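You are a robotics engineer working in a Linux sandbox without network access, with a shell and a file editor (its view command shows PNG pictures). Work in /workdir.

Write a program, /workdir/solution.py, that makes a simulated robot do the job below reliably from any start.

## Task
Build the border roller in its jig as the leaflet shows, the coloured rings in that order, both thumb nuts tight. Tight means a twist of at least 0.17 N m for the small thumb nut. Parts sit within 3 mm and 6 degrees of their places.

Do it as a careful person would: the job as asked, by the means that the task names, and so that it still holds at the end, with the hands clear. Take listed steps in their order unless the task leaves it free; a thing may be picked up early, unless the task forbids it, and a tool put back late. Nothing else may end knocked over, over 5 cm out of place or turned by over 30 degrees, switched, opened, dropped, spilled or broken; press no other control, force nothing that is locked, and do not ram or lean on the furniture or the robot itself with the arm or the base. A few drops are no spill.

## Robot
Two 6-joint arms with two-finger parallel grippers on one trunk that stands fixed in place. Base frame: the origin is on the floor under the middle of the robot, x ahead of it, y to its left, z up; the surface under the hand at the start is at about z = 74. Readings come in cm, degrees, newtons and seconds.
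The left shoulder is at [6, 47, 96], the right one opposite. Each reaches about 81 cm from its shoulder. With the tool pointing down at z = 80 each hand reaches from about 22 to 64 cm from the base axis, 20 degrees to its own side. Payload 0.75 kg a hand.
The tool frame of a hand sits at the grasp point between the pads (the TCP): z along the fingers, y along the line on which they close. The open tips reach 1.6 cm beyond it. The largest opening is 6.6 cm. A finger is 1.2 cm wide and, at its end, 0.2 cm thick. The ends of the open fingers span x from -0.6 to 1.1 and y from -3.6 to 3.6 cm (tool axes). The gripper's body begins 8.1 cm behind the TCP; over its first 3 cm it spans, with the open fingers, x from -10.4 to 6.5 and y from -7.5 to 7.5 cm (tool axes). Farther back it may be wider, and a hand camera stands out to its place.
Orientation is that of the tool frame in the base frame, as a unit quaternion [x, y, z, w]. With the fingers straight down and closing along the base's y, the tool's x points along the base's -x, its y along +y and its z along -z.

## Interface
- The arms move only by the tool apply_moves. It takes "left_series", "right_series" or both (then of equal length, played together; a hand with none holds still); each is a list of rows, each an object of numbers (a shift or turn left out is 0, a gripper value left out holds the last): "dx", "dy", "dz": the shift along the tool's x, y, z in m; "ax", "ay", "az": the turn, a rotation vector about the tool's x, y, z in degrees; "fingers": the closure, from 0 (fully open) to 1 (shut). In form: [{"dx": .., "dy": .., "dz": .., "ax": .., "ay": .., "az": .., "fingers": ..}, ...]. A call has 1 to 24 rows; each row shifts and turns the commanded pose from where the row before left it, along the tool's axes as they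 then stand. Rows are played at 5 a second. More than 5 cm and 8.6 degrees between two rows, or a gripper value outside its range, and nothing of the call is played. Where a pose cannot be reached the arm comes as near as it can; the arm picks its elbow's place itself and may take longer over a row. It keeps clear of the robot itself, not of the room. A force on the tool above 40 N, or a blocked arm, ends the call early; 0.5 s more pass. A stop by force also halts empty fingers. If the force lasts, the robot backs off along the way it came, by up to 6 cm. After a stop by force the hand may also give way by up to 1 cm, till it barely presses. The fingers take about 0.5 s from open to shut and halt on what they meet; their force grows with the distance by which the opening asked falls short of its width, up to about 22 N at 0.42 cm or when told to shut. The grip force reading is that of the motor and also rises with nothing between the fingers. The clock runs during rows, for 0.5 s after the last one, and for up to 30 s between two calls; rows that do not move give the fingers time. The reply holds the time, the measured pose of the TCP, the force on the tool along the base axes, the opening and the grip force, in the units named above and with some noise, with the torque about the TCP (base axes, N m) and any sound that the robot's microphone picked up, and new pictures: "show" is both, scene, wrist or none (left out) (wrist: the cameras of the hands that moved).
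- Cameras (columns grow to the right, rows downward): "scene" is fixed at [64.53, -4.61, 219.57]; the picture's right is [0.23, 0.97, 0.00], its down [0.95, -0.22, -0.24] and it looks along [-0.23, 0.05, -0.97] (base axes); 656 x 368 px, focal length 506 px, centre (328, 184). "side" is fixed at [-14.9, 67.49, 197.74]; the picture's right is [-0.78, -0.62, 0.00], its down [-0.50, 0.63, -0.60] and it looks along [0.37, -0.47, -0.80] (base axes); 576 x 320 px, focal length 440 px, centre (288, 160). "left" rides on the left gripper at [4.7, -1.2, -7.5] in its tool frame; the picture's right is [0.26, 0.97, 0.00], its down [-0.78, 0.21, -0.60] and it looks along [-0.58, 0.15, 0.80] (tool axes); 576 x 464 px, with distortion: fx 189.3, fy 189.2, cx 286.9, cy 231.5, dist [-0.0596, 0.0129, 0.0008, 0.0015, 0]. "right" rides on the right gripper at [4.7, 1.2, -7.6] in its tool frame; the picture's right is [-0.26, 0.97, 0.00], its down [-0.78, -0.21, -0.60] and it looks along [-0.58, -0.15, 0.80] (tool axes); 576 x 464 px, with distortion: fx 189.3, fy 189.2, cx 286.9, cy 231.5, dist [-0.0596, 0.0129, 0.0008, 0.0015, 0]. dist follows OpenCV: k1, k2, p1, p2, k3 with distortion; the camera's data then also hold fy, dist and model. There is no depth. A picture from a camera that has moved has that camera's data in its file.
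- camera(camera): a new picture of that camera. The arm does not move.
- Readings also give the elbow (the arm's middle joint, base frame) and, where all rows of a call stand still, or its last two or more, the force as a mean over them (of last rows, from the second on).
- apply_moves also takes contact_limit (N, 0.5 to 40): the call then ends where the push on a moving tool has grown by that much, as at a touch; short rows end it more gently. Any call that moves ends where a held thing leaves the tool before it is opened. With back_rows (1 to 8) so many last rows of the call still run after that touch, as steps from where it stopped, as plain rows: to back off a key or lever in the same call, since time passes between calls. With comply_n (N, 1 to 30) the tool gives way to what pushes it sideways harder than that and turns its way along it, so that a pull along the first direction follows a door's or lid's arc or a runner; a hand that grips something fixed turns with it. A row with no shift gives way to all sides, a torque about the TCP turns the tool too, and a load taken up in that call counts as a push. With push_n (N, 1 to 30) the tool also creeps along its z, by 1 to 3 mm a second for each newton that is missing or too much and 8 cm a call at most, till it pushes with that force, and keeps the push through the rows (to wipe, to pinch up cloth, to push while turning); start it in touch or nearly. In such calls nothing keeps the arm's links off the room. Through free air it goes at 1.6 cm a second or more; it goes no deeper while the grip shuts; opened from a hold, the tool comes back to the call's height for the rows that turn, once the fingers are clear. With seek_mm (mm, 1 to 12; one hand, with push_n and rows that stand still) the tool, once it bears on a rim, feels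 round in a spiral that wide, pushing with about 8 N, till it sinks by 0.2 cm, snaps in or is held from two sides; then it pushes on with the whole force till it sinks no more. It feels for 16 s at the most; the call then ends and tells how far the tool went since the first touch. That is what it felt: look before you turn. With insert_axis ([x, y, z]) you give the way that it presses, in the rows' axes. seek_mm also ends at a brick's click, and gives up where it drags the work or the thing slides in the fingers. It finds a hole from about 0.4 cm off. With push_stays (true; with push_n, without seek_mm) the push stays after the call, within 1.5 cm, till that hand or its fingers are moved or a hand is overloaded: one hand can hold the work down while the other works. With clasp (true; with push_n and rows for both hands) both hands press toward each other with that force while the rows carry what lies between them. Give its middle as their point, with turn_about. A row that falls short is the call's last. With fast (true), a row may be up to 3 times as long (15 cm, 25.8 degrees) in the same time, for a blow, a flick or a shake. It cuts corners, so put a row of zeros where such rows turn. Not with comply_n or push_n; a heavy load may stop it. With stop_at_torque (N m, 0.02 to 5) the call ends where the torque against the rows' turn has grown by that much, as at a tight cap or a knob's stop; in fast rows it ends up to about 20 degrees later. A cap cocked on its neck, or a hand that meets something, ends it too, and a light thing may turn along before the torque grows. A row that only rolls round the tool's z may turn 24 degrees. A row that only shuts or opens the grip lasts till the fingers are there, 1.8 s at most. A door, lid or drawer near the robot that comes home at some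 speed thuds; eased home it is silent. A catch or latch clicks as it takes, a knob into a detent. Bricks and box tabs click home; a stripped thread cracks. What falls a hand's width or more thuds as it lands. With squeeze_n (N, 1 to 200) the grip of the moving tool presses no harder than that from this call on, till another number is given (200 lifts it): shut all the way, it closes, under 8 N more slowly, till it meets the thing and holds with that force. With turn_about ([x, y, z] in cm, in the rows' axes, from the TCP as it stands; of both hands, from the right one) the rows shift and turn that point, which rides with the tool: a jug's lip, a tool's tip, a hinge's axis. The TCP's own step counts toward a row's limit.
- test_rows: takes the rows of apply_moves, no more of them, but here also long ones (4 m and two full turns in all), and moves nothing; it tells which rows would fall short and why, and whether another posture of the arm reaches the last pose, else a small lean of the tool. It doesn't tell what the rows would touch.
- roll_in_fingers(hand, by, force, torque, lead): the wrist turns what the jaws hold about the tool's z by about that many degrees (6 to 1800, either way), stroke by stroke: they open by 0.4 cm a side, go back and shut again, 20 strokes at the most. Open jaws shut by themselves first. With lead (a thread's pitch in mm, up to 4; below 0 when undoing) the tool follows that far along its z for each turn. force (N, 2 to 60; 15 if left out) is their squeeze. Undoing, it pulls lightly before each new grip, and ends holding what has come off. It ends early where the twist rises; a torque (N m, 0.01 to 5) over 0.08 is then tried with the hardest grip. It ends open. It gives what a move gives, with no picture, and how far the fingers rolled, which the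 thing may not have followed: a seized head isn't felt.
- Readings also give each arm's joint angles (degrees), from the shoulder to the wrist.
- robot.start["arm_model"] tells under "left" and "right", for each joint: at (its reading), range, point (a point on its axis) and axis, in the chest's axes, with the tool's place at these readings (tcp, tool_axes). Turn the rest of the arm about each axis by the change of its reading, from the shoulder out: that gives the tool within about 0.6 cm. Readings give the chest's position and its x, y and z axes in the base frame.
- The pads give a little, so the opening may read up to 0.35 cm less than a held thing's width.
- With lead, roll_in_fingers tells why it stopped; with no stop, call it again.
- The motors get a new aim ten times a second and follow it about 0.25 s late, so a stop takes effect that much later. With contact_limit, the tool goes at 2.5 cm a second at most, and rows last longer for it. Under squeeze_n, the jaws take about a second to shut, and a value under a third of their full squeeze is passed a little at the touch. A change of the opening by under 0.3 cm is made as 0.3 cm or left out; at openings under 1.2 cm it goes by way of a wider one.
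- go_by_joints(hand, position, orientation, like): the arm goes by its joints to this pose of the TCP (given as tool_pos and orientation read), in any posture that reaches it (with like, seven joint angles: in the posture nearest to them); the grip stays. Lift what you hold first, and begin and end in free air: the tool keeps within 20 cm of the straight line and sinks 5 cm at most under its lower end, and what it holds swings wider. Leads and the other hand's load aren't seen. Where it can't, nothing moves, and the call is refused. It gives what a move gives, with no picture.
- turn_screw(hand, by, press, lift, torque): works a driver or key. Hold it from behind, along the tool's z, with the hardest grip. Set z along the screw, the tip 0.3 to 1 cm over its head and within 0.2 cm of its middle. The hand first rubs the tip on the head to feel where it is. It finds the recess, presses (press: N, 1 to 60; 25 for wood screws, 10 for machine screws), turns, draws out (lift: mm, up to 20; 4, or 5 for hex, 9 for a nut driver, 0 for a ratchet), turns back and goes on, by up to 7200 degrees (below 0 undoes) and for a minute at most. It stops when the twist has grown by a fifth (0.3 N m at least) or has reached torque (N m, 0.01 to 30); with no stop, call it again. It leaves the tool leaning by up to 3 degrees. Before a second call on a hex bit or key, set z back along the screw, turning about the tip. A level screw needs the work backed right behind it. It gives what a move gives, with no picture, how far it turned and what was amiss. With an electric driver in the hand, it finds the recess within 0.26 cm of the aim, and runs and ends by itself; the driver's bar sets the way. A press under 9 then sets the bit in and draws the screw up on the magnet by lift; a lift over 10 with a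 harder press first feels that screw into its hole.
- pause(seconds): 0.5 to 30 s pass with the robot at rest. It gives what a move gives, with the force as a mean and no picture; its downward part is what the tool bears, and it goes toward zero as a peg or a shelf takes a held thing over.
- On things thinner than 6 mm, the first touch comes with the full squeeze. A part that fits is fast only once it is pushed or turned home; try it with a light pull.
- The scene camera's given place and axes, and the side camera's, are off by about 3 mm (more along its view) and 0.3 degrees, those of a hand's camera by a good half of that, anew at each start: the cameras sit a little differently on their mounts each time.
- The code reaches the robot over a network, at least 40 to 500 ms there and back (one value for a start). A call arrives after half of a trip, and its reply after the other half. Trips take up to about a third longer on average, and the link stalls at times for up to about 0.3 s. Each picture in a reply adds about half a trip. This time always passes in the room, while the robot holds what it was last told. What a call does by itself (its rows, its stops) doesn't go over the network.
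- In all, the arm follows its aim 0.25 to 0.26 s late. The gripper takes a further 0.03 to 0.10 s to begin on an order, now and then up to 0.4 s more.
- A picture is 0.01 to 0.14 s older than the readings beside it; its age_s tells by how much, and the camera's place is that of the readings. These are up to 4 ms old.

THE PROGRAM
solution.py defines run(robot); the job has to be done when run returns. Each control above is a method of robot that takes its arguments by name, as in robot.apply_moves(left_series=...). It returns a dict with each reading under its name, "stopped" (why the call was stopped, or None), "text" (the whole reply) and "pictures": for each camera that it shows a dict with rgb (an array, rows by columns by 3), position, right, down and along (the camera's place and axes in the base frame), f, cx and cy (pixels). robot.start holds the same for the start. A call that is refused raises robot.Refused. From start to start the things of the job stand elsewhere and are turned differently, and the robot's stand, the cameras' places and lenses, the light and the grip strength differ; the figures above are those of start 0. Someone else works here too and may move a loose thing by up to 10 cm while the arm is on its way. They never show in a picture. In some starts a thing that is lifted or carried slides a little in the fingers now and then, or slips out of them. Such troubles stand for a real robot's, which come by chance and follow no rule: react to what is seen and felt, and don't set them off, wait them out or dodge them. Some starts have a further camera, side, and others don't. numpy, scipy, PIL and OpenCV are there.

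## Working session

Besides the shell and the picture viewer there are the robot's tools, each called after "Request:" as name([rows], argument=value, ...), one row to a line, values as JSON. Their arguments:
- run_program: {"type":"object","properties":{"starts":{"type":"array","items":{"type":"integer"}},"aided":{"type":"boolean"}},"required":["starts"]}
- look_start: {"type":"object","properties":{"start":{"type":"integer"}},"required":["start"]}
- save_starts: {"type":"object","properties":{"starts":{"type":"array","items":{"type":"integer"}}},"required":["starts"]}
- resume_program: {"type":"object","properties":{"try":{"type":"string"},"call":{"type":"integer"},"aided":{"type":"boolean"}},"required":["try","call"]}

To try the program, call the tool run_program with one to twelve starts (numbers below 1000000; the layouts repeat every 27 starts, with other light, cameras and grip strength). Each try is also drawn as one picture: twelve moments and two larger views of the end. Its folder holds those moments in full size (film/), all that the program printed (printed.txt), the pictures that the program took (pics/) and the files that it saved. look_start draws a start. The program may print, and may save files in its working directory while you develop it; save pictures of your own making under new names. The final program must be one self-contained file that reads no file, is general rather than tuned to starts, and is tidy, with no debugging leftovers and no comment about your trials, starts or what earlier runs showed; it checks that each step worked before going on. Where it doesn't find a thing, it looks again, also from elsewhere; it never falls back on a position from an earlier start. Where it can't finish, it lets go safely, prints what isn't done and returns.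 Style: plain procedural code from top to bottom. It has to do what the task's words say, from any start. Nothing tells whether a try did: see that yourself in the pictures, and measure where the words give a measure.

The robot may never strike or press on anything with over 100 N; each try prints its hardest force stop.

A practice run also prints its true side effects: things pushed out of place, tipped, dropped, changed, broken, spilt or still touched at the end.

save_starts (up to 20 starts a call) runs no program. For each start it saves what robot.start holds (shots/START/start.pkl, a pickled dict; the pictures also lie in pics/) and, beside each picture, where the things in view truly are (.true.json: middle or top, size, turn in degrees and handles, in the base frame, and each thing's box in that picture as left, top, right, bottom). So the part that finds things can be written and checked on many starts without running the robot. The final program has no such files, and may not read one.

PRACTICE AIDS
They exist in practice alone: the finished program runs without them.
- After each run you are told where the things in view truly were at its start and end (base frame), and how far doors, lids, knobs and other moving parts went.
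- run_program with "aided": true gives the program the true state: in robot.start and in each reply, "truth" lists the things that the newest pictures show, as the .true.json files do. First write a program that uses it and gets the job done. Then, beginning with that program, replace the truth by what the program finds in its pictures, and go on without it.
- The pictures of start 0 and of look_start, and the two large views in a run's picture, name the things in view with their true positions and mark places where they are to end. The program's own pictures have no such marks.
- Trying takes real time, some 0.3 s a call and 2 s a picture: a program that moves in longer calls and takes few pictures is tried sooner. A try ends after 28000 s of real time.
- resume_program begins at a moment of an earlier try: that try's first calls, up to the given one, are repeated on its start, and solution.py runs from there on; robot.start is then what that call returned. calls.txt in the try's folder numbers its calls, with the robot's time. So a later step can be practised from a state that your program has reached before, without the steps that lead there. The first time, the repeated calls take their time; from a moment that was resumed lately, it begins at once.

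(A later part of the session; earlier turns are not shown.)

Request:
run_program(starts=[28,32,33,34,36,38,41,43,44,45,46,48])

```text
start 28: the program ran to its end; ended at 1565 s after 807 calls; force stops 0; side effects: none; picture: runs/040_start28/film.png
truly, at the start (base frame, cm): white bush middle [32.6, -9.3, 75.3], turned 51.0 degrees; square core middle [60.7, 11.0, 79.1], turned 47.0 degrees; black bar ring middle [46.0, 32.1, 75.3], turned -117.0 degrees; red dot ring middle [48.5, -25.0, 75.4], turned -32.0 degrees; yellow diamond ring middle [29.7, 20.0, 75.3], turned 112.0 degrees; green leaf ring middle [55.4, -35.4, 75.7], turned -126.0 degrees; yellow diamond ring middle [55.1, 23.1, 75.4], turned 74.0 degrees; red dot ring middle [43.3, 11.0, 75.4], turned -146.0 degrees; black bar ring middle [40.1, -15.5, 75.3], turned 87.0 degrees; end disc middle [39.5, -37.0, 75.3], turned -30.0 degrees; white bush middle [36.9, 0.2, 75.3], turned 25.0 degrees; blue side plate middle [55.5, -26.5, 76.0], turned -90.0 degrees; small thumb nut middle [60.1, -5.0, 75.6], turned -38.0 degrees; small thumb nut middle [63.8, -10.0, 74.7], turned -129.0 degrees; blue roller frame middle [49.5, -4.6, 81.4], turned -90.0 degrees; roller work board middle [46.0, -1.0, 76.0], turned -90.0 degrees
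truly, at the end (base frame, cm): white bush middle [50.8, 3.1, 75.9], turned 75.0 degrees; square core middle [50.8, 3.0, 80.5], turned 38.0 degrees; black bar ring middle [50.7, 3.0, 77.1], turned 128.0 degrees; red dot ring middle [50.7, 3.0, 82.6], turned 128.0 degrees; yellow diamond ring middle [50.7, 3.1, 81.6], turned -142.0 degrees; green leaf ring middle [50.8, 3.0, 80.3], turned -142.0 degrees; yellow diamond ring middle [50.8, 3.1, 79.0], turned 36.0 degrees; red dot ring middle [50.8, 3.1, 78.0], turned -143.0 degrees; black bar ring middle [50.7, 3.0, 83.5], turned 38.0 degrees; end disc middle [50.7, 3.0, 84.3], turned -51.0 degrees; white bush middle [50.7, 3.0, 85.2], turned 10.0 degrees; blue side plate middle [50.6, 0.8, 86.0], turned -93.0 degrees; small thumb nut middle [50.7, 3.1, 87.0], turned -66.0 degrees; small thumb nut middle [50.5, -1.6, 87.0], turned -104.0 degrees
Setback: the fingers missed the nut
The roller is built and both nuts are tight.

start 32: the program ran to its end; ended at 1591 s after 763 calls; force stops 0; side effects: none; picture: runs/040_start32/film.png
truly, at the start (base frame, cm): white bush middle [28.1, -4.0, 74.4], turned 87.0 degrees; square core middle [59.3, 11.5, 79.1], turned -46.0 degrees; black bar ring middle [45.5, 30.5, 75.3], turned -90.0 degrees; red dot ring middle [34.9, -23.2, 75.4], turned -97.0 degrees; yellow diamond ring middle [37.7, 25.9, 75.4], turned -165.0 degrees; green leaf ring middle [32.4, -37.2, 75.7], turned -72.0 degrees; yellow diamond ring middle [61.5, 22.8, 75.4], turned -62.0 degrees; red dot ring middle [44.5, 12.5, 75.4], turned -25.0 degrees; black bar ring middle [35.3, -12.4, 75.3], turned 76.0 degrees; end disc middle [43.1, -34.7, 75.3], turned 98.0 degrees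; white bush middle [42.5, -16.1, 75.3], turned 111.0 degrees; blue side plate middle [55.5, -26.5, 76.0], turned -90.0 degrees; small thumb nut middle [59.8, -10.2, 75.6], turned 23.0 degrees; small thumb nut middle [44.1, -8.9, 75.6], turned -84.0 degrees; blue roller frame middle [49.5, -4.6, 81.4], turned -90.0 degrees; roller work board middle [46.0, -1.0, 76.0], turned -90.0 degrees
truly, at the end (base frame, cm): white bush middle [50.0, 3.2, 85.2], turned -68.0 degrees; square core middle [50.0, 3.2, 80.5], turned -52.0 degrees; black bar ring middle [50.0, 3.2, 83.5], turned -52.0 degrees; red dot ring middle [50.0, 3.2, 82.6], turned -141.0 degrees; yellow diamond ring middle [50.0, 3.2, 81.6], turned -141.0 degrees; green leaf ring middle [50.0, 3.2, 80.3], turned -141.0 degrees; yellow diamond ring middle [50.0, 3.2, 79.0], turned -141.0 degrees; red dot ring middle [50.0, 3.2, 78.0], turned -51.0 degrees; black bar ring middle [50.0, 3.3, 77.1], turned 38.0 degrees; end disc middle [50.0, 3.2, 84.3], turned -141.0 degrees; white bush middle [50.0, 3.2, 75.9], turned 129.0 degrees; blue side plate middle [49.8, 0.9, 86.0], turned -92.0 degrees; small thumb nut middle [49.8, -1.5, 87.0], turned 20.0 degrees; small thumb nut middle [50.0, 3.2, 87.0], turned -120.0 degrees
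Setback: the fingers missed the core
The roller is built and both nuts are tight.

start 33: the program ran to its end; ended at 1739 s after 748 calls; force stops 0; side effects: none; picture: runs/040_start33/film.png
truly, at the start (base frame, cm): white bush middle [33.8, 5.0, 75.3], turned -169.0 degrees; square core middle [57.6, 11.3, 79.1], turned -177.0 degrees; black bar ring middle [46.8, 34.2, 75.3], turned -174.0 degrees; red dot ring middle [48.4, -20.5, 75.4], turned -13.0 degrees; yellow diamond ring middle [30.7, 21.4, 75.4], turned 145.0 degrees; green leaf ring middle [35.1, -38.7, 75.7], turned 67.0 degrees; yellow diamond ring middle [57.4, 23.2, 75.4], turned -62.0 degrees; red dot ring middle [44.5, 12.5, 75.4], turned -25.0 degrees; black bar ring middle [34.2, -14.0, 75.3], turned 143.0 degrees; end disc middle [44.2, -34.3, 75.3], turned 133.0 degrees; white bush middle [34.2, -1.9, 75.3], turned -163.0 degrees; blue side plate middle [55.5, -26.5, 76.0], turned -90.0 degrees; small thumb nut middle [59.0, -14.1, 75.6], turned 48.0 degrees; small thumb nut middle [55.9, -19.2, 75.6], turned 88.0 degrees; blue roller frame middle [49.5, -4.6, 81.4], turned -90.0 degrees; roller work board middle [46.0, -1.0, 76.0], turned -90.0 degrees
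truly, at the end (base frame, cm): white bush middle [49.7, 3.3, 85.2], turned -59.0 degrees; square core middle [49.7, 3.3, 80.5], turned 127.0 degrees; black bar ring middle [49.7, 3.3, 83.5], turned 37.0 degrees; red dot ring middle [49.7, 3.2, 82.6], turned -53.0 degrees; yellow diamond ring middle [49.7, 3.3, 81.6], turned 37.0 degrees; green leaf ring middle [49.8, 3.3, 80.3], turned 37.0 degrees; yellow diamond ring middle [49.7, 3.3, 79.0], turned -143.0 degrees; red dot ring middle [49.7, 3.3, 78.0], turned -143.0 degrees; black bar ring middle [49.7, 3.2, 77.1], turned 127.0 degrees; end disc middle [49.7, 3.3, 84.3], turned 126.0 degrees; white bush middle [49.7, 3.3, 75.9], turned 178.0 degrees; blue side plate middle [49.6, 0.9, 86.0], turned -92.0 degrees; small thumb nut middle [49.5, -1.4, 87.0], turned 48.0 degrees; small thumb nut middle [49.7, 3.3, 87.0], turned 73.0 degrees
The roller is built and both nuts are tight.

start 34: the program ran to its end; ended at 1523 s after 741 calls; force stops 0; side effects: none; picture: runs/040_start34/film.png
truly, at the start (base frame, cm): white bush middle [28.3, -2.1, 74.4], turned 116.0 degrees; square core middle [57.9, 8.8, 79.1], turned -5.0 degrees; black bar ring middle [42.0, 32.0, 75.3], turned 103.0 degrees; red dot ring middle [36.4, -3.0, 75.4], turned 106.0 degrees; yellow diamond ring middle [33.2, 22.0, 75.4], turned -163.0 degrees; green leaf ring middle [34.9, -33.5, 75.7], turned -103.0 degrees; yellow diamond ring middle [54.5, 24.4, 75.4], turned 136.0 degrees; red dot ring middle [45.3, 10.0, 75.4], turned -116.0 degrees; black bar ring middle [33.8, -13.0, 75.3], turned 163.0 degrees; end disc middle [48.8, -36.1, 75.3], turned 97.0 degrees; white bush middle [54.3, 1.1, 75.3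], turned -153.0 degrees; blue side plate middle [55.5, -26.5, 76.0], turned -90.0 degrees; small thumb nut middle [56.8, -7.8, 75.6], turned 2.0 degrees; small thumb nut middle [60.9, -17.1, 75.6], turned 177.0 degrees; blue roller frame middle [49.5, -4.6, 81.4], turned -90.0 degrees; roller work board middle [46.0, -1.0, 76.0], turned -90.0 degrees
truly, at the end (base frame, cm): white bush middle [49.9, 3.4, 75.9], turned 93.0 degrees; square core middle [49.9, 3.4, 80.5], turned -54.0 degrees; black bar ring middle [49.9, 3.4, 83.5], turned -54.0 degrees; red dot ring middle [49.9, 3.4, 78.0], turned 126.0 degrees; yellow diamond ring middle [49.9, 3.4, 81.6], turned 126.0 degrees; green leaf ring middle [49.9, 3.4, 80.3], turned -144.0 degrees; yellow diamond ring middle [49.9, 3.4, 79.0], turned 126.0 degrees; red dot ring middle [49.9, 3.4, 82.6], turned -144.0 degrees; black bar ring middle [49.9, 3.4, 77.1], turned 126.0 degrees; end disc middle [49.9, 3.4, 84.3], turned -144.0 degrees; white bush middle [49.9, 3.4, 85.2], turned 167.0 degrees; blue side plate middle [49.9, 1.0, 86.0], turned -93.0 degrees; small thumb nut middle [49.9, 3.4, 87.0], turned -42.0 degrees; small thumb nut middle [49.7, -1.3, 87.0], turned -174.0 degrees
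The roller is built and both nuts are tight.

start 36: the program ran to its end; ended at 1665 s after 836 calls; force stops 0; side effects: none; picture: runs/040_start36/film.png
truly, at the start (base frame, cm): white bush middle [28.0, -7.9, 74.4], turned 70.0 degrees; square core middle [54.3, 15.0, 79.1], turned 94.0 degrees; black bar ring middle [47.6, 36.9, 75.3], turned -132.0 degrees; red dot ring middle [42.9, -3.7, 75.4], turned -60.0 degrees; yellow diamond ring middle [29.7, 22.9, 75.3], turned 107.0 degrees; green leaf ring middle [35.8, -28.8, 75.7], turned 78.0 degrees; yellow diamond ring middle [59.3, 30.9, 75.4], turned 86.0 degrees; red dot ring middle [44.7, 21.8, 75.4], turned 72.0 degrees; black bar ring middle [41.1, -20.3, 75.3], turned -155.0 degrees; end disc middle [48.2, -25.2, 75.3], turned -90.0 degrees; white bush middle [36.5, 6.0, 75.3], turned -90.0 degrees; blue side plate middle [55.5, -21.5, 76.0], turned -90.0 degrees; small thumb nut middle [53.2, -13.1, 75.6], turned -29.0 degrees; small thumb nut middle [58.0, -0.9, 75.6], turned -5.0 degrees; blue roller frame middle [49.5, 0.4, 81.4], turned -90.0 degrees; roller work board middle [46.0, 4.0, 76.0], turned -90.0 degrees
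truly, at the end (base frame, cm): white bush middle [50.3, 7.8, 85.2], turned 9.0 degrees; square core middle [50.3, 7.8, 80.5], turned 125.0 degrees; black bar ring middle [50.3, 7.8, 77.1], turned 37.0 degrees; red dot ring middle [50.2, 7.8, 78.0], turned -145.0 degrees; yellow diamond ring middle [50.2, 7.8, 81.6], turned -145.0 degrees; green leaf ring middle [50.2, 7.8, 80.3], turned 35.0 degrees; yellow diamond ring middle [50.3, 7.8, 79.0], turned 35.0 degrees; red dot ring middle [50.3, 7.8, 82.6], turned -55.0 degrees; black bar ring middle [50.2, 7.8, 83.5], turned -145.0 degrees; end disc middle [50.2, 7.8, 84.3], turned 35.0 degrees; white bush middle [50.3, 7.8, 75.9], turned -112.0 degrees; blue side plate middle [50.1, 5.5, 86.0], turned -93.0 degrees; small thumb nut middle [50.1, 3.1, 87.0], turned -65.0 degrees; small thumb nut middle [50.3, 7.8, 87.0], turned -79.0 degrees
Setback: the fingers missed a nut
Setback: the fingers missed the nut
The roller is built and both nuts are tight.

start 38: the program ran to its end; ended at 1566 s after 776 calls; force stops 0; side effects: none; picture: runs/040_start38/film.png
truly, at the start (base frame, cm): white bush middle [28.2, 6.9, 74.4], turned 161.0 degrees; square core middle [52.3, 11.5, 79.1], turned 20.0 degrees; black bar ring middle [43.8, 27.5, 75.3], turned 110.0 degrees; red dot ring middle [34.7, -4.3, 75.4], turned -179.0 degrees; yellow diamond ring middle [33.5, 23.7, 75.4], turned 37.0 degrees; green leaf ring middle [33.2, -38.5, 75.7], turned -173.0 degrees; yellow diamond ring middle [58.2, 24.0, 75.4], turned 119.0 degrees; red dot ring middle [44.3, 14.1, 75.4], turned -163.0 degrees; black bar ring middle [36.0, -20.0, 75.3], turned -12.0 degrees; end disc middle [49.4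, -27.0, 75.3], turned 109.0 degrees; white bush middle [56.8, -8.1, 75.3], turned 116.0 degrees; blue side plate middle [55.5, -26.5, 76.0], turned -90.0 degrees; small thumb nut middle [44.3, -9.6, 75.6], turned 136.0 degrees; small thumb nut middle [44.4, -14.3, 75.6], turned 62.0 degrees; blue roller frame middle [49.5, -4.6, 81.4], turned -90.0 degrees; roller work board middle [46.0, -1.0, 76.0], turned -90.0 degrees
truly, at the end (base frame, cm): white bush middle [49.8, 3.5, 75.9], turned -79.0 degrees; square core middle [49.8, 3.4, 80.5], turned 33.0 degrees; black bar ring middle [49.8, 3.4, 77.1], turned 123.0 degrees; red dot ring middle [49.9, 3.4, 78.0], turned -147.0 degrees; yellow diamond ring middle [49.8, 3.5, 81.6], turned 32.0 degrees; green leaf ring middle [49.8, 3.5, 80.3], turned 123.0 degrees; yellow diamond ring middle [49.9, 3.4, 79.0], turned 32.0 degrees; red dot ring middle [49.8, 3.5, 82.6], turned -147.0 degrees; black bar ring middle [49.8, 3.4, 83.5], turned -57.0 degrees; end disc middle [49.8, 3.5, 84.3], turned -147.0 degrees; white bush middle [49.9, 3.5, 85.2], turned 118.0 degrees; blue side plate middle [49.8, 1.1, 86.0], turned -92.0 degrees; small thumb nut middle [49.7, -1.2, 87.0], turned 94.0 degrees; small thumb nut middle [49.9, 3.5, 87.0], turned 1.0 degrees
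Setback: the fingers missed a nut
The roller is built and both nuts are tight.

start 41: the program ran to its end; ended at 5828 s after 3216 calls; force stops 0; side effects: none; picture: runs/040_start41/film.png
truly, at the start (base frame, cm): white bush middle [29.3, 12.4, 75.3], turned -8.0 degrees; square core middle [55.0, 17.0, 79.1], turned 166.0 degrees; black bar ring middle [43.0, 37.6, 75.3], turned -128.0 degrees; red dot ring middle [30.7, -6.9, 75.4], turned 84.0 degrees; yellow diamond ring middle [32.5, 27.9, 75.4], turned -26.0 degrees; green leaf ring middle [43.4, -25.2, 75.7], turned -134.0 degrees; yellow diamond ring middle [54.8, 24.4, 75.4], turned 90.0 degrees; red dot ring middle [41.3, 21.2, 75.4], turned -99.0 degrees; black bar ring middle [31.0, -15.0, 75.3], turned -12.0 degrees; end disc middle [27.7, -33.4, 75.3], turned 69.0 degrees; white bush middle [53.0, -3.2, 75.3], turned -63.0 degrees; blue side plate middle [50.5, -21.5, 76.0], turned -90.0 degrees; small thumb nut middle [50.3, 5.5, 75.6], turned 121.0 degrees; small thumb nut middle [59.0, -4.5, 74.7], turned -102.0 degrees; blue roller frame middle [44.5, 0.4, 81.4], turned -90.0 degrees; roller work board middle [41.0, 4.0, 76.0], turned -90.0 degrees
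truly, at the end (base frame, cm): white bush middle [44.8, 7.9, 75.9], turned 80.0 degrees; square core middle [44.8, 7.9, 80.5], turned 143.0 degrees; black bar ring middle [44.8, 7.9, 83.5], turned -127.0 degrees; red dot ring middle [44.8, 7.9, 78.0], turned 51.0 degrees; yellow diamond ring middle [44.8, 8.0, 81.6], turned -37.0 degrees; green leaf ring middle [44.8, 7.9, 80.3], turned -127.0 degrees; yellow diamond ring middle [44.8, 7.9, 79.0], turned 51.0 degrees; red dot ring middle [44.9, 7.9, 82.6], turned 143.0 degrees; black bar ring middle [44.8, 7.9, 77.1], turned -37.0 degrees; end disc middle [44.8, 7.9, 84.3], turned 143.0 degrees; white bush middle [44.8, 7.9, 85.2], turned -56.0 degrees; blue side plate middle [44.8, 5.6, 86.0], turned -90.0 degrees; small thumb nut middle [44.7, 3.1, 87.0], turned -88.0 degrees; small thumb nut middle [60.1, 4.3, 74.7], turned -116.0 degrees
Setback: the nut has slipped in the right hand
Setback: the nut is not on the frame
Setback: the nut is not on the frame
Setback: the nut does not go on
Setback: the nut does not go on
Setback: the nut does not go on
Setback: a nut does not get tight
Setback: a nut does not get tight
Setback: a nut does not get tight
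Setback: a nut does not get tight
Setback: a nut does not get tight
Setback: the fingers missed a nut
Setback: a nut does not get tight
Setback: a nut does not get tight
Setback: a nut does not get tight
Setback: a nut does not get tight
Not done: fit the nut, tighten a nut, tighten a nut.

start 43: the program ran to its end; ended at 1603 s after 792 calls; force stops 0; side effects: none; picture: runs/040_start43/film.png
truly, at the start (base frame, cm): white bush middle [28.2, 6.6, 74.4], turned -25.0 degrees; square core middle [59.2, 9.3, 79.1], turned -51.0 degrees; black bar ring middle [43.5, 34.3, 75.3], turned -104.0 degrees; red dot ring middle [56.8, -15.5, 75.4], turned -111.0 degrees; yellow diamond ring middle [32.4, 21.6, 75.4], turned -124.0 degrees; green leaf ring middle [37.6, -35.8, 75.7], turned 175.0 degrees; yellow diamond ring middle [57.8, 26.0, 75.4], turned -13.0 degrees; red dot ring middle [44.5, 12.5, 75.4], turned -25.0 degrees; black bar ring middle [33.4, -21.8, 75.3], turned 56.0 degrees; end disc middle [44.7, -33.5, 75.3], turned 99.0 degrees; white bush middle [34.0, -1.7, 75.3], turned 136.0 degrees; blue side plate middle [55.5, -26.5, 76.0], turned -90.0 degrees; small thumb nut middle [61.2, -4.7, 75.6], turned -131.0 degrees; small thumb nut middle [59.1, 2.5, 75.6], turned -141.0 degrees; blue roller frame middle [49.5, -4.6, 81.4], turned -90.0 degrees; roller work board middle [46.0, -1.0, 76.0], turned -90.0 degrees
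truly, at the end (base frame, cm): white bush middle [50.3, 3.5, 85.2], turned 54.0 degrees; square core middle [50.3, 3.5, 80.5], turned -39.0 degrees; black bar ring middle [50.3, 3.5, 77.1], turned 142.0 degrees; red dot ring middle [50.4, 3.5, 82.6], turned -129.0 degrees; yellow diamond ring middle [50.4, 3.5, 81.6], turned -129.0 degrees; green leaf ring middle [50.4, 3.5, 80.3], turned 141.0 degrees; yellow diamond ring middle [50.3, 3.5, 79.0], turned -38.0 degrees; red dot ring middle [50.3, 3.5, 78.0], turned -38.0 degrees; black bar ring middle [50.3, 3.5, 83.5], turned 141.0 degrees; end disc middle [50.4, 3.5, 84.3], turned -129.0 degrees; white bush middle [50.3, 3.5, 75.9], turned 176.0 degrees; blue side plate middle [50.2, 1.1, 86.0], turned -93.0 degrees; small thumb nut middle [50.3, 3.5, 87.0], turned -158.0 degrees; small thumb nut middle [50.1, -1.2, 87.0], turned -101.0 degrees
Setback: the fingers missed the nut
The roller is built and both nuts are tight.

start 44: the program ran to its end; ended at 1523 s after 762 calls; force stops 0; side effects: none; picture: runs/040_start44/film.png
truly, at the start (base frame, cm): white bush middle [28.5, 1.1, 74.4], turned -170.0 degrees; square core middle [57.2, 9.9, 79.1], turned 138.0 degrees; black bar ring middle [45.5, 30.5, 75.3], turned -90.0 degrees; red dot ring middle [34.4, -10.7, 75.4], turned 5.0 degrees; yellow diamond ring middle [30.4, 21.6, 75.4], turned 79.0 degrees; green leaf ring middle [33.0, -28.4, 75.7], turned -141.0 degrees; yellow diamond ring middle [59.3, 20.6, 75.4], turned -144.0 degrees; red dot ring middle [44.2, 17.2, 75.4], turned 82.0 degrees; black bar ring middle [42.8, -18.4, 75.3], turned -173.0 degrees; end disc middle [63.3, -32.4, 75.0], turned -64.0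 degrees; white bush middle [56.0, -11.1, 75.3], turned -111.0 degrees; blue side plate middle [55.5, -26.5, 76.0], turned -90.0 degrees; small thumb nut middle [63.4, -11.6, 74.7], turned 86.0 degrees; small thumb nut middle [58.3, -17.8, 75.6], turned 118.0 degrees; blue roller frame middle [49.5, -4.6, 81.4], turned -90.0 degrees; roller work board middle [46.0, -1.0, 76.0], turned -90.0 degrees
truly, at the end (base frame, cm): square core middle [50.0, 3.0, 80.5], turned 134.0 degrees; black bar ring middle [50.0, 3.0, 77.1], turned 134.0 degrees; red dot ring middle [50.0, 3.0, 78.0], turned 44.0 degrees; yellow diamond ring middle [50.0, 3.0, 81.6], turned -46.0 degrees; green leaf ring middle [50.0, 3.0, 80.3], turned -136.0 degrees; yellow diamond ring middle [49.9, 3.0, 79.0], turned -136.0 degrees; red dot ring middle [50.0, 3.0, 82.6], turned -47.0 degrees; black bar ring middle [49.9, 3.0, 83.5], turned 134.0 degrees; end disc middle [49.9, 3.0, 84.3], turned -46.0 degrees; white bush middle [50.0, 3.0, 85.2], turned 176.0 degrees; blue side plate middle [49.8, 0.5, 86.0], turned -92.0 degrees; small thumb nut middle [49.9, 2.9, 87.0], turned 123.0 degrees; small thumb nut middle [49.7, -1.8, 87.0], turned 118.0 degrees
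The roller is built and both nuts are tight.

start 45: the program ran to its end; ended at 1585 s after 742 calls; force stops 0; side effects: none; picture: runs/040_start45/film.png
truly, at the start (base frame, cm): white bush middle [31.9, 21.8, 75.3], turned 144.0 degrees; square core middle [55.8, 16.9, 79.1], turned -5.0 degrees; black bar ring middle [45.1, 32.3, 75.3], turned -161.0 degrees; red dot ring middle [40.9, -20.5, 75.4], turned -92.0 degrees; yellow diamond ring middle [28.3, 31.0, 75.4], turned 125.0 degrees; green leaf ring middle [29.8, -26.7, 75.7], turned 129.0 degrees; yellow diamond ring middle [53.5, 31.1, 75.4], turned 86.0 degrees; red dot ring middle [39.9, 20.7, 75.4], turned -53.0 degrees; black bar ring middle [29.3, 0.0, 75.3], turned 75.0 degrees; end disc middle [50.4, -30.1, 75.3], turned -86.0 degrees; white bush middle [37.3, -4.0, 75.3], turned -76.0 degrees; blue side plate middle [50.5, -21.5, 76.0], turned -90.0 degrees; small thumb nut middle [52.2, -1.3, 75.6], turned -110.0 degrees; small thumb nut middle [50.9, -11.9, 75.6], turned 148.0 degrees; blue roller frame middle [44.5, 0.4, 81.4], turned -90.0 degrees; roller work board middle [41.0, 4.0, 76.0], turned -90.0 degrees
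truly, at the end (base frame, cm): white bush middle [44.7, 8.2, 85.2], turned -126.0 degrees; square core middle [44.7, 8.2, 80.5], turned -53.0 degrees; black bar ring middle [44.7, 8.2, 83.5], turned -143.0 degrees; red dot ring middle [44.6, 8.1, 82.6], turned 37.0 degrees; yellow diamond ring middle [44.6, 8.2, 81.6], turned -143.0 degrees; green leaf ring middle [44.6, 8.2, 80.3], turned -143.0 degrees; yellow diamond ring middle [44.6, 8.2, 79.0], turned 37.0 degrees; red dot ring middle [44.7, 8.2, 78.0], turned -53.0 degrees; black bar ring middle [44.7, 8.1, 77.1], turned 127.0 degrees; end disc middle [44.6, 8.2, 84.3], turned 37.0 degrees; white bush middle [44.7, 8.1, 75.9], turned -89.0 degrees; blue side plate middle [44.6, 5.9, 86.0], turned -92.0 degrees; small thumb nut middle [44.5, 3.4, 87.0], turned -144.0 degrees; small thumb nut middle [44.7, 8.1, 87.0], turned 70.0 degrees
The roller is built and both nuts are tight.

start 46: the program ran to its end; ended at 1517 s after 692 calls; force stops 0; side effects: none; picture: runs/040_start46/film.png
truly, at the start (base frame, cm): white bush middle [28.3, 14.4, 74.4], turned -177.0 degrees; square core middle [51.1, 21.1, 79.1], turned -123.0 degrees; black bar ring middle [48.2, 40.4, 75.3], turned -13.0 degrees; red dot ring middle [62.4, -9.0, 75.3], turned 101.0 degrees; yellow diamond ring middle [39.9, 30.6, 75.4], turned -8.0 degrees; green leaf ring middle [36.3, -27.9, 75.7], turned -79.0 degrees; yellow diamond ring middle [61.4, 25.4, 75.4], turned -74.0 degrees; red dot ring middle [43.5, 13.4, 75.4], turned 4.0 degrees; black bar ring middle [36.0, -15.0, 75.3], turned -12.0 degrees; end disc middle [49.4, -32.5, 75.3], turned 46.0 degrees; white bush middle [36.5, -7.0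, 75.3], turned -94.0 degrees; blue side plate middle [55.5, -21.5, 76.0], turned -90.0 degrees; small thumb nut middle [44.6, -7.8, 75.6], turned 120.0 degrees; small thumb nut middle [58.0, 6.4, 75.6], turned 50.0 degrees; blue roller frame middle [49.5, 0.4, 81.4], turned -90.0 degrees; roller work board middle [46.0, 4.0, 76.0], turned -90.0 degrees
truly, at the end (base frame, cm): white bush middle [49.9, 8.1, 85.2], turned 144.0 degrees; square core middle [49.9, 8.0, 80.5], turned 145.0 degrees; black bar ring middle [49.9, 8.1, 77.1], turned -35.0 degrees; red dot ring middle [49.9, 8.1, 82.6], turned 55.0 degrees; yellow diamond ring middle [49.8, 8.1, 81.6], turned -125.0 degrees; green leaf ring middle [49.9, 8.0, 80.3], turned -35.0 degrees; yellow diamond ring middle [49.8, 8.1, 79.0], turned -125.0 degrees; red dot ring middle [49.8, 8.1, 78.0], turned -35.0 degrees; black bar ring middle [49.8, 8.0, 83.5], turned -35.0 degrees; end disc middle [49.9, 8.0, 84.3], turned 55.0 degrees; white bush middle [49.9, 8.0, 75.9], turned -72.0 degrees; blue side plate middle [49.7, 5.7, 86.0], turned -92.0 degrees; small thumb nut middle [49.9, 8.1, 87.0], turned 115.0 degrees; small thumb nut middle [49.7, 3.4, 87.0], turned 142.0 degrees
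The roller is built and both nuts are tight.

start 48: the program ran to its end; ended at 1799 s after 859 calls; force stops 0; side effects: none; picture: runs/040_start48/film.png
truly, at the start (base frame, cm): white bush middle [30.1, 4.6, 75.3], turned 27.0 degrees; square core middle [60.7, 15.0, 79.1], turned -26.0 degrees; black bar ring middle [50.3, 27.2, 75.3], turned -173.0 degrees; red dot ring middle [45.6, -21.3, 75.4], turned 117.0 degrees; yellow diamond ring middle [30.3, 21.4, 75.4], turned -13.0 degrees; green leaf ring middle [36.0, -34.3, 75.7], turned -61.0 degrees; yellow diamond ring middle [59.1, 26.4, 75.4], turned -95.0 degrees; red dot ring middle [49.9, 16.2, 75.4], turned 95.0 degrees; black bar ring middle [33.6, -11.5, 75.3], turned 135.0 degrees; end disc middle [51.0, -36.0, 75.3], turned 83.0 degrees; white bush middle [56.5, -17.6, 75.3], turned 159.0 degrees; blue side plate middle [55.5, -26.5, 76.0], turned -90.0 degrees; small thumb nut middle [33.3, -23.7, 75.6], turned 17.0 degrees; small thumb nut middle [61.0, -8.5, 75.6], turned 128.0 degrees; blue roller frame middle [49.5, -4.6, 81.4], turned -90.0 degrees; roller work board middle [46.0, -1.0, 76.0], turned -90.0 degrees
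truly, at the end (base frame, cm): white bush middle [51.3, 4.9, 75.9], turned 55.0 degrees; square core middle [51.3, 4.9, 80.5], turned -52.0 degrees; black bar ring middle [51.3, 4.8, 83.5], turned 38.0 degrees; red dot ring middle [51.3, 4.8, 82.6], turned -142.0 degrees; yellow diamond ring middle [51.2, 4.9, 81.6], turned -142.0 degrees; green leaf ring middle [51.3, 4.8, 80.3], turned -53.0 degrees; yellow diamond ring middle [51.3, 4.8, 79.0], turned -142.0 degrees; red dot ring middle [51.3, 4.9, 78.0], turned 38.0 degrees; black bar ring middle [51.3, 4.8, 77.1], turned 128.0 degrees; end disc middle [51.2, 4.9, 84.3], turned -142.0 degrees; white bush middle [51.3, 4.8, 85.2], turned 122.0 degrees; blue side plate middle [51.2, 2.5, 86.0], turned -92.0 degrees; small thumb nut middle [51.3, 4.9, 87.0], turned 12.0 degrees; small thumb nut middle [51.1, 0.2, 87.0], turned 108.0 degrees
Setback: the black ring has slipped in the left hand
Setback: the fingers missed the bush
Setback: the right arm did not get there: stopped in row 2 (right hand): the held thing left the tool; the commanded pose is now the measured one
Setback: a pose is beyond the reach of the right arm
The roller is built and both nuts are tight.
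```

View /workdir/runs/040_start41/film.png

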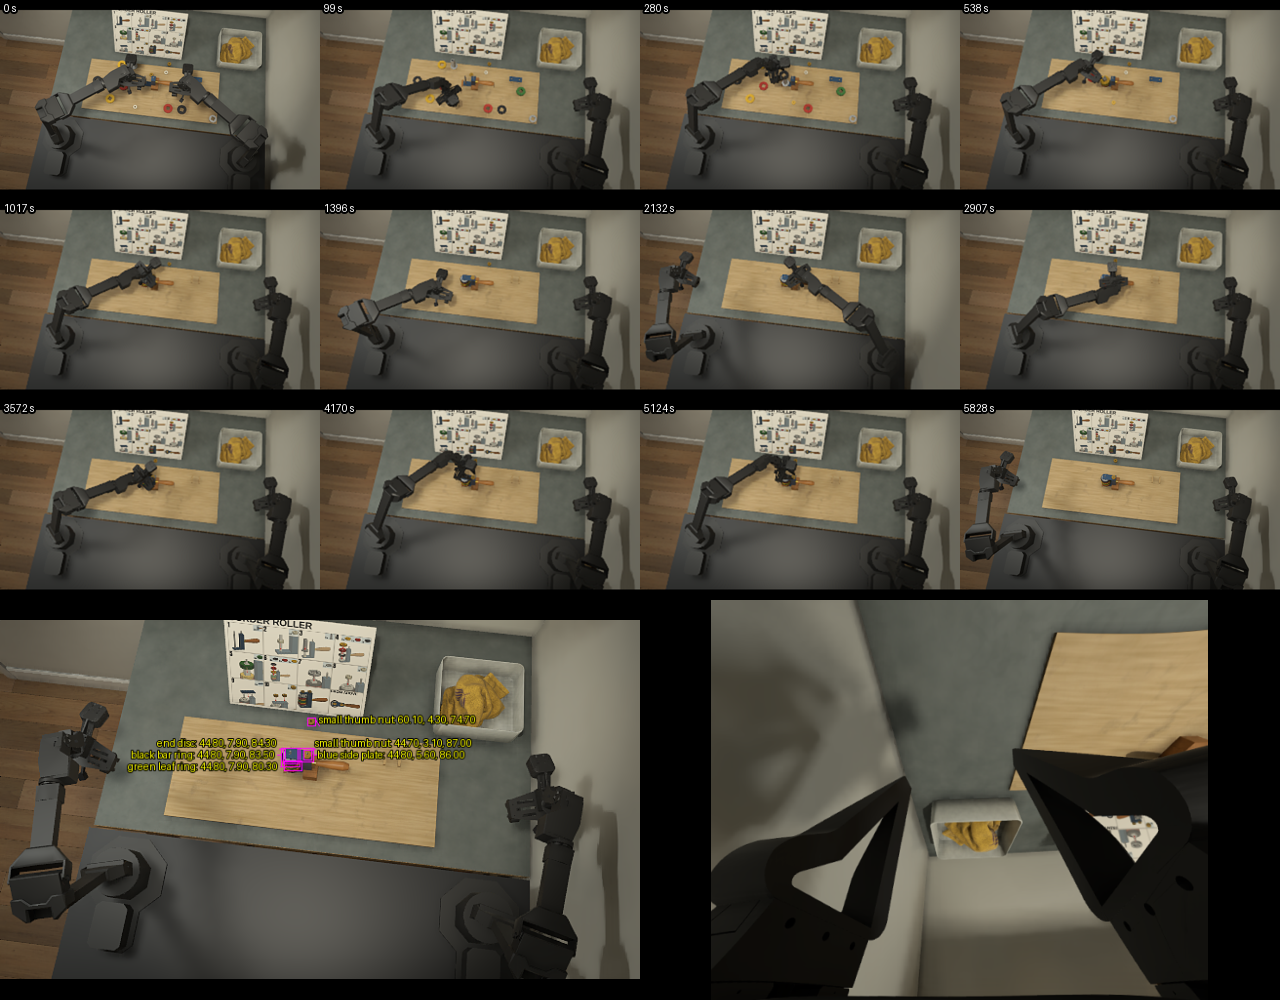

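```bash
cd /workdir/runs/040_start41 && ls | head -30 && ls pics | wc -l && cat printed.txt && wc -l calls.txt && sed -n 560,600p calls.txt | cut -c1-220
```

```text
calls.txt
film
film.png
pics
printed.txt
solution.py
826
Setback: the nut has slipped in the right hand
Setback: the nut is not on the frame
Setback: the nut is not on the frame
Setback: the nut does not go on
Setback: the nut does not go on
Setback: the nut does not go on
Setback: a nut does not get tight
Setback: a nut does not get tight
Setback: a nut does not get tight
Setback: a nut does not get tight
Setback: a nut does not get tight
Setback: the fingers missed a nut
Setback: a nut does not get tight
Setback: a nut does not get tight
Setback: a nut does not get tight
Setback: a nut does not get tight
Not done: fit the nut, tighten a nut, tighten a nut.
3216 calls.txt
560 1113.9 s apply_moves
561 1115.0 s apply_moves
562 1116.3 s apply_moves
563 1117.7 s apply_moves
564 1119.2 s apply_moves
565 1120.8 s apply_moves
566 1122.0 s apply_moves
567 1122.9 s apply_moves
568 1124.2 s apply_moves
569 1125.3 s apply_moves
570 1126.7 s apply_moves
571 1128.0 s apply_moves
572 1129.5 s apply_moves
573 1131.1 s apply_moves
574 1132.0 s apply_moves
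575 1133.1 s apply_moves
576 1134.3 s apply_moves
577 1135.4 s apply_moves
578 1136.5 s apply_moves
579 1137.8 s apply_moves
580 1139.2 s apply_moves
581 1140.8 s apply_moves
582 1142.6 s apply_moves
583 1143.7 s apply_moves
584 1150.9 s apply_moves
585 1151.9 s go_by_joints
586 1152.8 s apply_moves
587 1154.3 s apply_moves
588 1156.2 s apply_moves
589 1160.5 s apply_moves
590 1166.4 s apply_moves
591 1171.9 s apply_moves
592 1177.5 s apply_moves
593 1178.6 s apply_moves
594 1184.2 s apply_moves
595 1187.6 s apply_moves
596 1191.3 s apply_moves
597 1197.3 s apply_moves
598 1202.2 s apply_moves
599 1205.0 s apply_moves
600 1208.0 s apply_moves
```

```bash
cd /workdir/runs/040_start41 && ls pics | grep png | tr '\n' ' ' | fold -w 200; cat pics/$(ls pics | grep json | sed -n 150p); cat /workdir/mos.py; cat /workdir/src/z_dev.py; cat /workdir/src/x_res.py; cat /workdir/build.sh
```

```text
000_left.png 000_right.png 000_scene.png 000_side.png 006_scene.png 007_right.png 008_right.png 010_right.png 011_right.png 013_right.png 014_right.png 016_right.png 019_left.png 020_left.png 022_left
.png 023_left.png 025_left.png 026_left.png 028_left.png 031_left.png 033_left.png 040_left.png 044_left.png 047_left.png 052_left.png 056_left.png 057_left.png 060_left.png 065_left.png 066_left.png 
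073_left.png 083_left.png 089_left.png 099_left.png 1009_right.png 1019_right.png 1026_right.png 1036_right.png 1045_right.png 1053_right.png 1059_right.png 1060_right.png 1065_right.png 1066_right.pn
g 1068_right.png 1072_right.png 1073_right.png 1082_right.png 108_left.png 1092_right.png 1102_right.png 1107_right.png 1116_right.png 111_left.png 1126_right.png 112_left.png 1135_right.png 1141_righ
t.png 1145_right.png 1147_left.png 1148_left.png 1151_right.png 1152_right.png 1154_left.png 115_left.png 1171_left.png 1187_left.png 1199_left.png 1211_left.png 122_left.png 1230_left.png 1248_left.p
ng 125_left.png 1265_left.png 1282_left.png 1299_left.png 130_left.png 1317_left.png 131_left.png 1336_left.png 134_left.png 1353_left.png 1371_left.png 1389_left.png 1390_left.png 139_left.png 1408_l
eft.png 1427_left.png 142_left.png 1446_left.png 1464_left.png 1482_left.png 1500_left.png 1519_left.png 151_left.png 1537_left.png 1555_left.png 155_left.png 1573_left.png 157_left.png 1591_left.png 
1592_left.png 159_left.png 1610_left.png 1630_left.png 163_left.png 1648_left.png 165_left.png 1666_left.png 1684_left.png 1702_left.png 1720_left.png 1739_left.png 174_left.png 1757_left.png 1775_lef
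t.png 1793_left.png 1794_left.png 1812_left.png 1830_left.png 183_left.png 1850_left.png 1868_left.png 186_left.png 187_left.png 1886_left.png 189_left.png 1904_left.png 1922_left.png 1940_left.png 19
58_left.png 1977_left.png 197_left.png 198_left.png 1995_left.png 1996_left.png 2013_left.png 2027_left.png 2039_left.png 2058_left.png 2077_left.png 207_left.png 2094_left.png 210_left.png 2111_left.
png 2129_left.png 212_right.png 2146_left.png 215_right.png 2163_left.png 2180_left.png 2198_left.png 2215_left.png 2216_left.png 222_right.png 2234_left.png 2249_left.png 224_right.png 2261_left.png 
2273_left.png 2286_left.png 2298_left.png 2310_left.png 2330_left.png 2348_left.png 234_right.png 2365_left.png 237_right.png 2383_left.png 239_left.png 2401_left.png 2419_left.png 242_left.png 2436_l
eft.png 2453_left.png 2470_left.png 2475_left.png 2493_left.png 249_left.png 250_left.png 2513_left.png 2532_left.png 2551_left.png 2569_left.png 2580_left.png 2592_left.png 2612_left.png 261_left.png
 2629_left.png 2647_left.png 2665_left.png 2684_left.png 268_left.png 2702_left.png 2703_left.png 271_left.png 2720_left.png 2738_left.png 274_left.png 2757_left.png 276_left.png 2775_left.png 2794_le
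ft.png 2811_left.png 2828_left.png 282_left.png 2848_left.png 285_left.png 2865_left.png 2882_left.png 2899_left.png 2900_left.png 2918_left.png 2936_left.png 294_left.png 2954_left.png 2972_left.png 
2990_left.png 3008_left.png 3014_left.png 3033_left.png 3051_left.png 305_left.png 3069_left.png 3086_left.png 308_left.png 309_left.png 3103_left.png 3104_left.png 311_left.png 3121_left.png 3139_lef
t.png 3156_left.png 3174_left.png 318_left.png 3191_left.png 319_left.png 3210_left.png 3228_left.png 3245_left.png 3262_left.png 3280_left.png 3297_left.png 332_left.png 341_left.png 351_left.png 363
_left.png 373_left.png 382_left.png 392_left.png 396_left.png 398_left.png 400_right.png 403_right.png 409_right.png 410_right.png 415_right.png 418_left.png 420_left.png 426_left.png 427_left.png 435
_left.png 438_left.png 440_right.png 442_right.png 449_right.png 450_right.png 454_right.png 463_right.png 470_right.png 472_right.png 475_left.png 477_right.png 479_right.png 485_right.png 486_right.
png 495_right.png 504_right.png 507_right.png 509_right.png 511_right.png 518_right.png 519_right.png 522_right.png 526_left.png 528_left.png 537_left.png 538_left.png 548_left.png 557_left.png 566_le
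ft.png 573_left.png 575_left.png 583_left.png 591_left.png 602_left.png 607_left.png 616_left.png 625_left.png 634_left.png 639_left.png 641_left.png 642_left.png 643_left.png 646_right.png 647_right.
png 648_right.png 650_right.png 651_right.png 652_right.png 653_right.png 654_right.png 655_right.png 656_right.png 657_right.png 658_right.png 660_left.png 661_left.png 662_left.png 663_left.png 664_
left.png 665_left.png 666_left.png 669_right.png 670_right.png 671_right.png 672_right.png 673_right.png 674_right.png 676_left.png 677_left.png 678_left.png 679_left.png 680_left.png 681_left.png 682
_left.png 683_left.png 687_right.png 688_right.png 689_right.png 690_right.png 691_right.png 692_right.png 693_right.png 694_right.png 695_right.png 696_right.png 697_right.png 698_right.png 700_left.
png 701_left.png 702_left.png 703_left.png 705_left.png 706_left.png 707_left.png 709_right.png 710_right.png 711_right.png 712_right.png 713_right.png 714_right.png 716_left.png 717_left.png 718_left
.png 719_left.png 720_left.png 721_left.png 725_right.png 727_right.png 735_right.png 736_right.png 746_right.png 754_right.png 762_right.png 768_right.png 774_right.png 783_right.png 793_right.png 79
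8_right.png 807_right.png 816_right.png 826_right.png 831_right.png 832_right.png 836_right.png 837_right.png 839_right.png 844_right.png 845_right.png 855_right.png 861_right.png 867_right.png 875_ri
ght.png 880_right.png 889_right.png 899_right.png 908_right.png 918_right.png 927_right.png 936_right.png 944_right.png 945_right.png 950_right.png 951_right.png 953_right.png 959_right.png 960_right.
png 969_right.png 978_right.png 988_right.png 994_right.png 999_right.png {"position": [36.62, 0.71, 91.67], "right": [-0.4366, 0.8858, -0.1578], "down": [0.2101, 0.2709, 0.9394], "along": [0.8748, 0.3769, -0.3043], "f": 189.3, "cx": 286.9, "cy": 231.5, "fy": 189.2, "dist": [-0.0596, 0.0129, 0.0008, 0.0015, 0], "model": "radial", "age_s": 0.025}import sys,cv2,numpy as np
# usage: mos.py out cols scale files...
out,cols,sc=sys.argv[1],int(sys.argv[2]),float(sys.argv[3])
ims=[]
for f in sys.argv[4:]:
    crop=None
    if ':' in f: f,c=f.split(':'); crop=[int(v) for v in c.split(',')]
    im=cv2.imread(f)
    if crop: im=im[crop[1]:crop[3],crop[0]:crop[2]]
    im=cv2.resize(im,None,fx=sc,fy=sc,interpolation=cv2.INTER_CUBIC if sc>1 else cv2.INTER_AREA)
    cv2.putText(im,f.split('/')[-1][:-4],(4,16),0,0.5,(0,255,255),1)
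    ims.append(im)
H=max(i.shape[0] for i in ims);W=max(i.shape[1] for i in ims)
ims=[cv2.copyMakeBorder(i,0,H-i.shape[0],0,W-i.shape[1],0) for i in ims]
while len(ims)%cols: ims.append(ims[0]*0)
cv2.imwrite(out,np.vstack([np.hstack(ims[r:r+cols]) for r in range(0,len(ims),cols)]))


# ---- dev
import pickle, time
DEV = {'n': 0, 'log': [], 'truth': None, 'views': [], 'quiet': False, 't0': time.time()}
np.set_printoptions(linewidth=200, suppress=True, precision=2, legacy='1.25')
_out = []
def say(*a):
    _out.append('%4d %4.0f ' % (DEV['n'], DEV.get('last', {}).get('clock', 0)) + ' '.join('%.2f' % x if isinstance(x, float) else str(x) for x in a))
    with open('dev.txt', 'a') as f: f.write(_out[-1] + '\n')
_print = print
def print(*a): say(*a); _print(DEV['n'], *a)
class Enough(Exception): pass
def enough(): raise Enough
class Spy:
    def __init__(self, robot): self.r = robot; self.start = robot.start; self.Refused = robot.Refused
    def __getattr__(self, name):
        f = getattr(self.r, name)
        def call(**kw):
            r = f(**kw); DEV['n'] += 1; DEV['last'] = r
            if r.get('truth'): DEV['truth'] = r['truth']
            DEV['log'].append((DEV['n'], name, kw, {k: v for k, v in r.items() if k != 'pictures'}))
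            extra = [l for l in r['text'].split('\n') if l and not l.startswith(('left_', 'right_', 'chest', 'left j', 'right j', 'clock', 'truth', 'the left tool went', 'the right tool went', 'stops so far'))]
            if extra and name != 'camera': say('   TEXT', str(extra)[:200])
            return r
        return call
def slim(v): return {k: x for k, x in v.items() if k != 'img'}
def state(): return pickle.loads(pickle.dumps({k: v for k, v in S.items() if k != 'robot'}))
def wrap_fn(name, after, before=None):
    f = globals()[name]
    def g(*a, **k):
        if before: before(*a, **k)
        r = f(*a, **k); after(r, *a, **k); return r
    globals()[name] = g
def checkpoint(tag):
    pickle.dump(state(), open('cp_%d.pkl' % DEV['n'], 'wb')); say('CP', tag, 'real %.0f' % (time.time() - DEV['t0']))
def restore(robot, folder, n):
    S.clear(); S.update(pickle.load(open('/workdir/runs/%s/cp_%d.pkl' % (folder, n), 'rb'))); S['robot'] = Spy(robot); DEV['n'] = n
def dump():
    for v in DEV['views']: v['rgb'] = cv2.imencode('.jpg', v['rgb'], [cv2.IMWRITE_JPEG_QUALITY, 98, cv2.IMWRITE_JPEG_SAMPLING_FACTOR, cv2.IMWRITE_JPEG_SAMPLING_FACTOR_444])[1]
    pickle.dump((state(), DEV['views'], DEV['log']), open('log.pkl', 'wb'))
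def rel(hand, goal):
    m = between(goal, held_pose(hand)); h = rot(EZ, -heading_of(tool_pose(hand)))
    return 'f%.2f l%.2f z%.2f t%.1f,%.1f y%.1f' % (*(h @ m[:3]), *(h @ m[3:]))
def _view(v, hand, reply): v['n'] = DEV['n']; DEV['views'].append(dict(slim(v), S=state()))
wrap_fn('hand_view', _view)
for _m in ('peck', 'hook', 'seek'):
    wrap_fn(_m, lambda r, hand, edge, aside, *a, m=_m: say('  ', m, edge, 'OK' if edge - level_of(hand) > 0.42 else 'no', rel(hand, target(hand, edge)), 'hd %.0f' % (heading_of(tool_pose(hand)) - azimuth(hand, tool_pose(hand)[:3, 3]))))
wrap_fn('see_held', lambda r, hand, *a: say('     held', r, between(DEV['g'], S[hand]['grip'])), lambda hand, *a: DEV.update(g=S[hand]['grip']))
wrap_fn('see_work', lambda r, hand, v: say('     work', r, 'moved', between(DEV['f'], S['frame'])[[0, 1, 2, 5]], 'jig', S['jig'][:3, 3]), lambda *a: DEV.update(f=S['frame']))
wrap_fn('see_again', lambda r, part, v: say('     again', r, between(DEV['p'], part['T'])), lambda part, v: DEV.update(p=part['T']))
wrap_fn('find_on_axle', lambda r, part, v: say('     axle', r[1], (inv(S['frame']) @ r[0] - next_seat(part['kind']))[:3, 3]))
wrap_fn('colour_match', lambda r, *a: say('     colour', r))
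wrap_fn('low_corner', lambda r, hand, *a: say('     low', hand, r))
wrap_fn('is_past', lambda r, hand, edge: DEV['p0'] and say('     past', r, edge - level_of(hand), 'tilt', np.degrees(np.arccos(min(held_pose(hand)[2, 2], 1)))), lambda hand, edge: DEV.update(p0=edge - level_of(hand) > 0.42))
wrap_fn('see_nut', lambda r, *a: say('     nut', r))
wrap_fn('swing', lambda r, hand, nut, a, b, **k: a - b > 40 and say('   stroke', hand, a - b, 'twist', float(S[hand]['twist']), 'w', float(S[hand]['width']), between(nut_grasp(nut, b), tool_pose(hand))[:3]))
wrap_fn('feel_twists', lambda r, *a: say('   felt', r[0]))
wrap_fn('plan_drag', lambda r, part: say(' drag', part['kind'], r[0], r[1], part['T'][:3, 3], r[3], r[1] and 'lean %.0f roll %.0f' % (np.degrees(np.arccos(-r[2][2, 2])), np.degrees(np.arctan2(r[2][2, 1], -r[2][2, 0])))))
wrap_fn('put_down', lambda r, hand, T: say(' put down', hand, T[:3, 3]))
wrap_fn('plan_fitting', lambda r, parts: say(' plan', parts[0]['kind'], r[0], r[2], r[1] and r[1]['T'][:3, 3]))
wrap_fn('plan_moving', lambda r, part, points: r[0] < 0.6 and say(' move', part['kind'], r[0], r[1], part['T'][:3, 3]))
wrap_fn('take', lambda r, hand, part, G: say(' took', S[hand]['width'], DEV['last'].get(hand + '_gripper_force'), between(inv(G), S[hand]['grip'])))
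wrap_fn('find_fallen', lambda r, views, kind, place: say(' fallen', kind, r[1], r[0] is not None and (middle_of(kind, r[0]), r[0][:3, 2])))
wrap_fn('fit_fallen', lambda r, views, kind, *a: len(views) == 1 and say('     fit_fallen', kind, r[1], middle_of(kind, r[0]), r[0][:3, 2]))
wrap_fn('fit_loose', lambda r, views, kind, *a: len(views) == 1 and r[1] < 0.45 and say('     fit_loose', kind, r[1], r[0][:3, 3]))
wrap_fn('list_parts', lambda r, views, *a: say(' list', len(views), r, len(S['parts'])))
wrap_fn('next_step', lambda r, n: None, lambda n: (checkpoint(still_to_do()[0]), DEV.get('stop', lambda: 0)()))
_run = run
def run(robot):
    try: dev_run(robot)
    except Enough: pass
    finally: dump(); _print('real %.0f s' % (time.time() - DEV['t0']))
def dev_run(robot):
    restore(robot, '033_start5', 393)
    work()
#!/bin/sh
cd /workdir; cat src/[a-k]_*.py src/z_dev.py ${1:-src/x_run.py} > solution.py; python -m py_compile solution.py && python lint.py solution.py
```

```bash
cd /workdir && P=runs/040_start41/pics; python mos.py v/a.png 5 0.55 $P/{418_left,435_left,438_left,440_right,442_right,449_right,450_right,454_right,463_right,470_right,472_right,475_left,477_right,479_right,485_right,486_right,495_right,504_right,507_right,509_right}.png; python mos.py v/b.png 5 0.55 $P/{511_right,518_right,519_right,522_right,526_left,528_left,537_left,538_left,548_left,557_left,566_left,573_left,575_left,583_left,591_left,602_left,625_left,639_left,641_left,642_left}.png
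```

```text
(no output)
```

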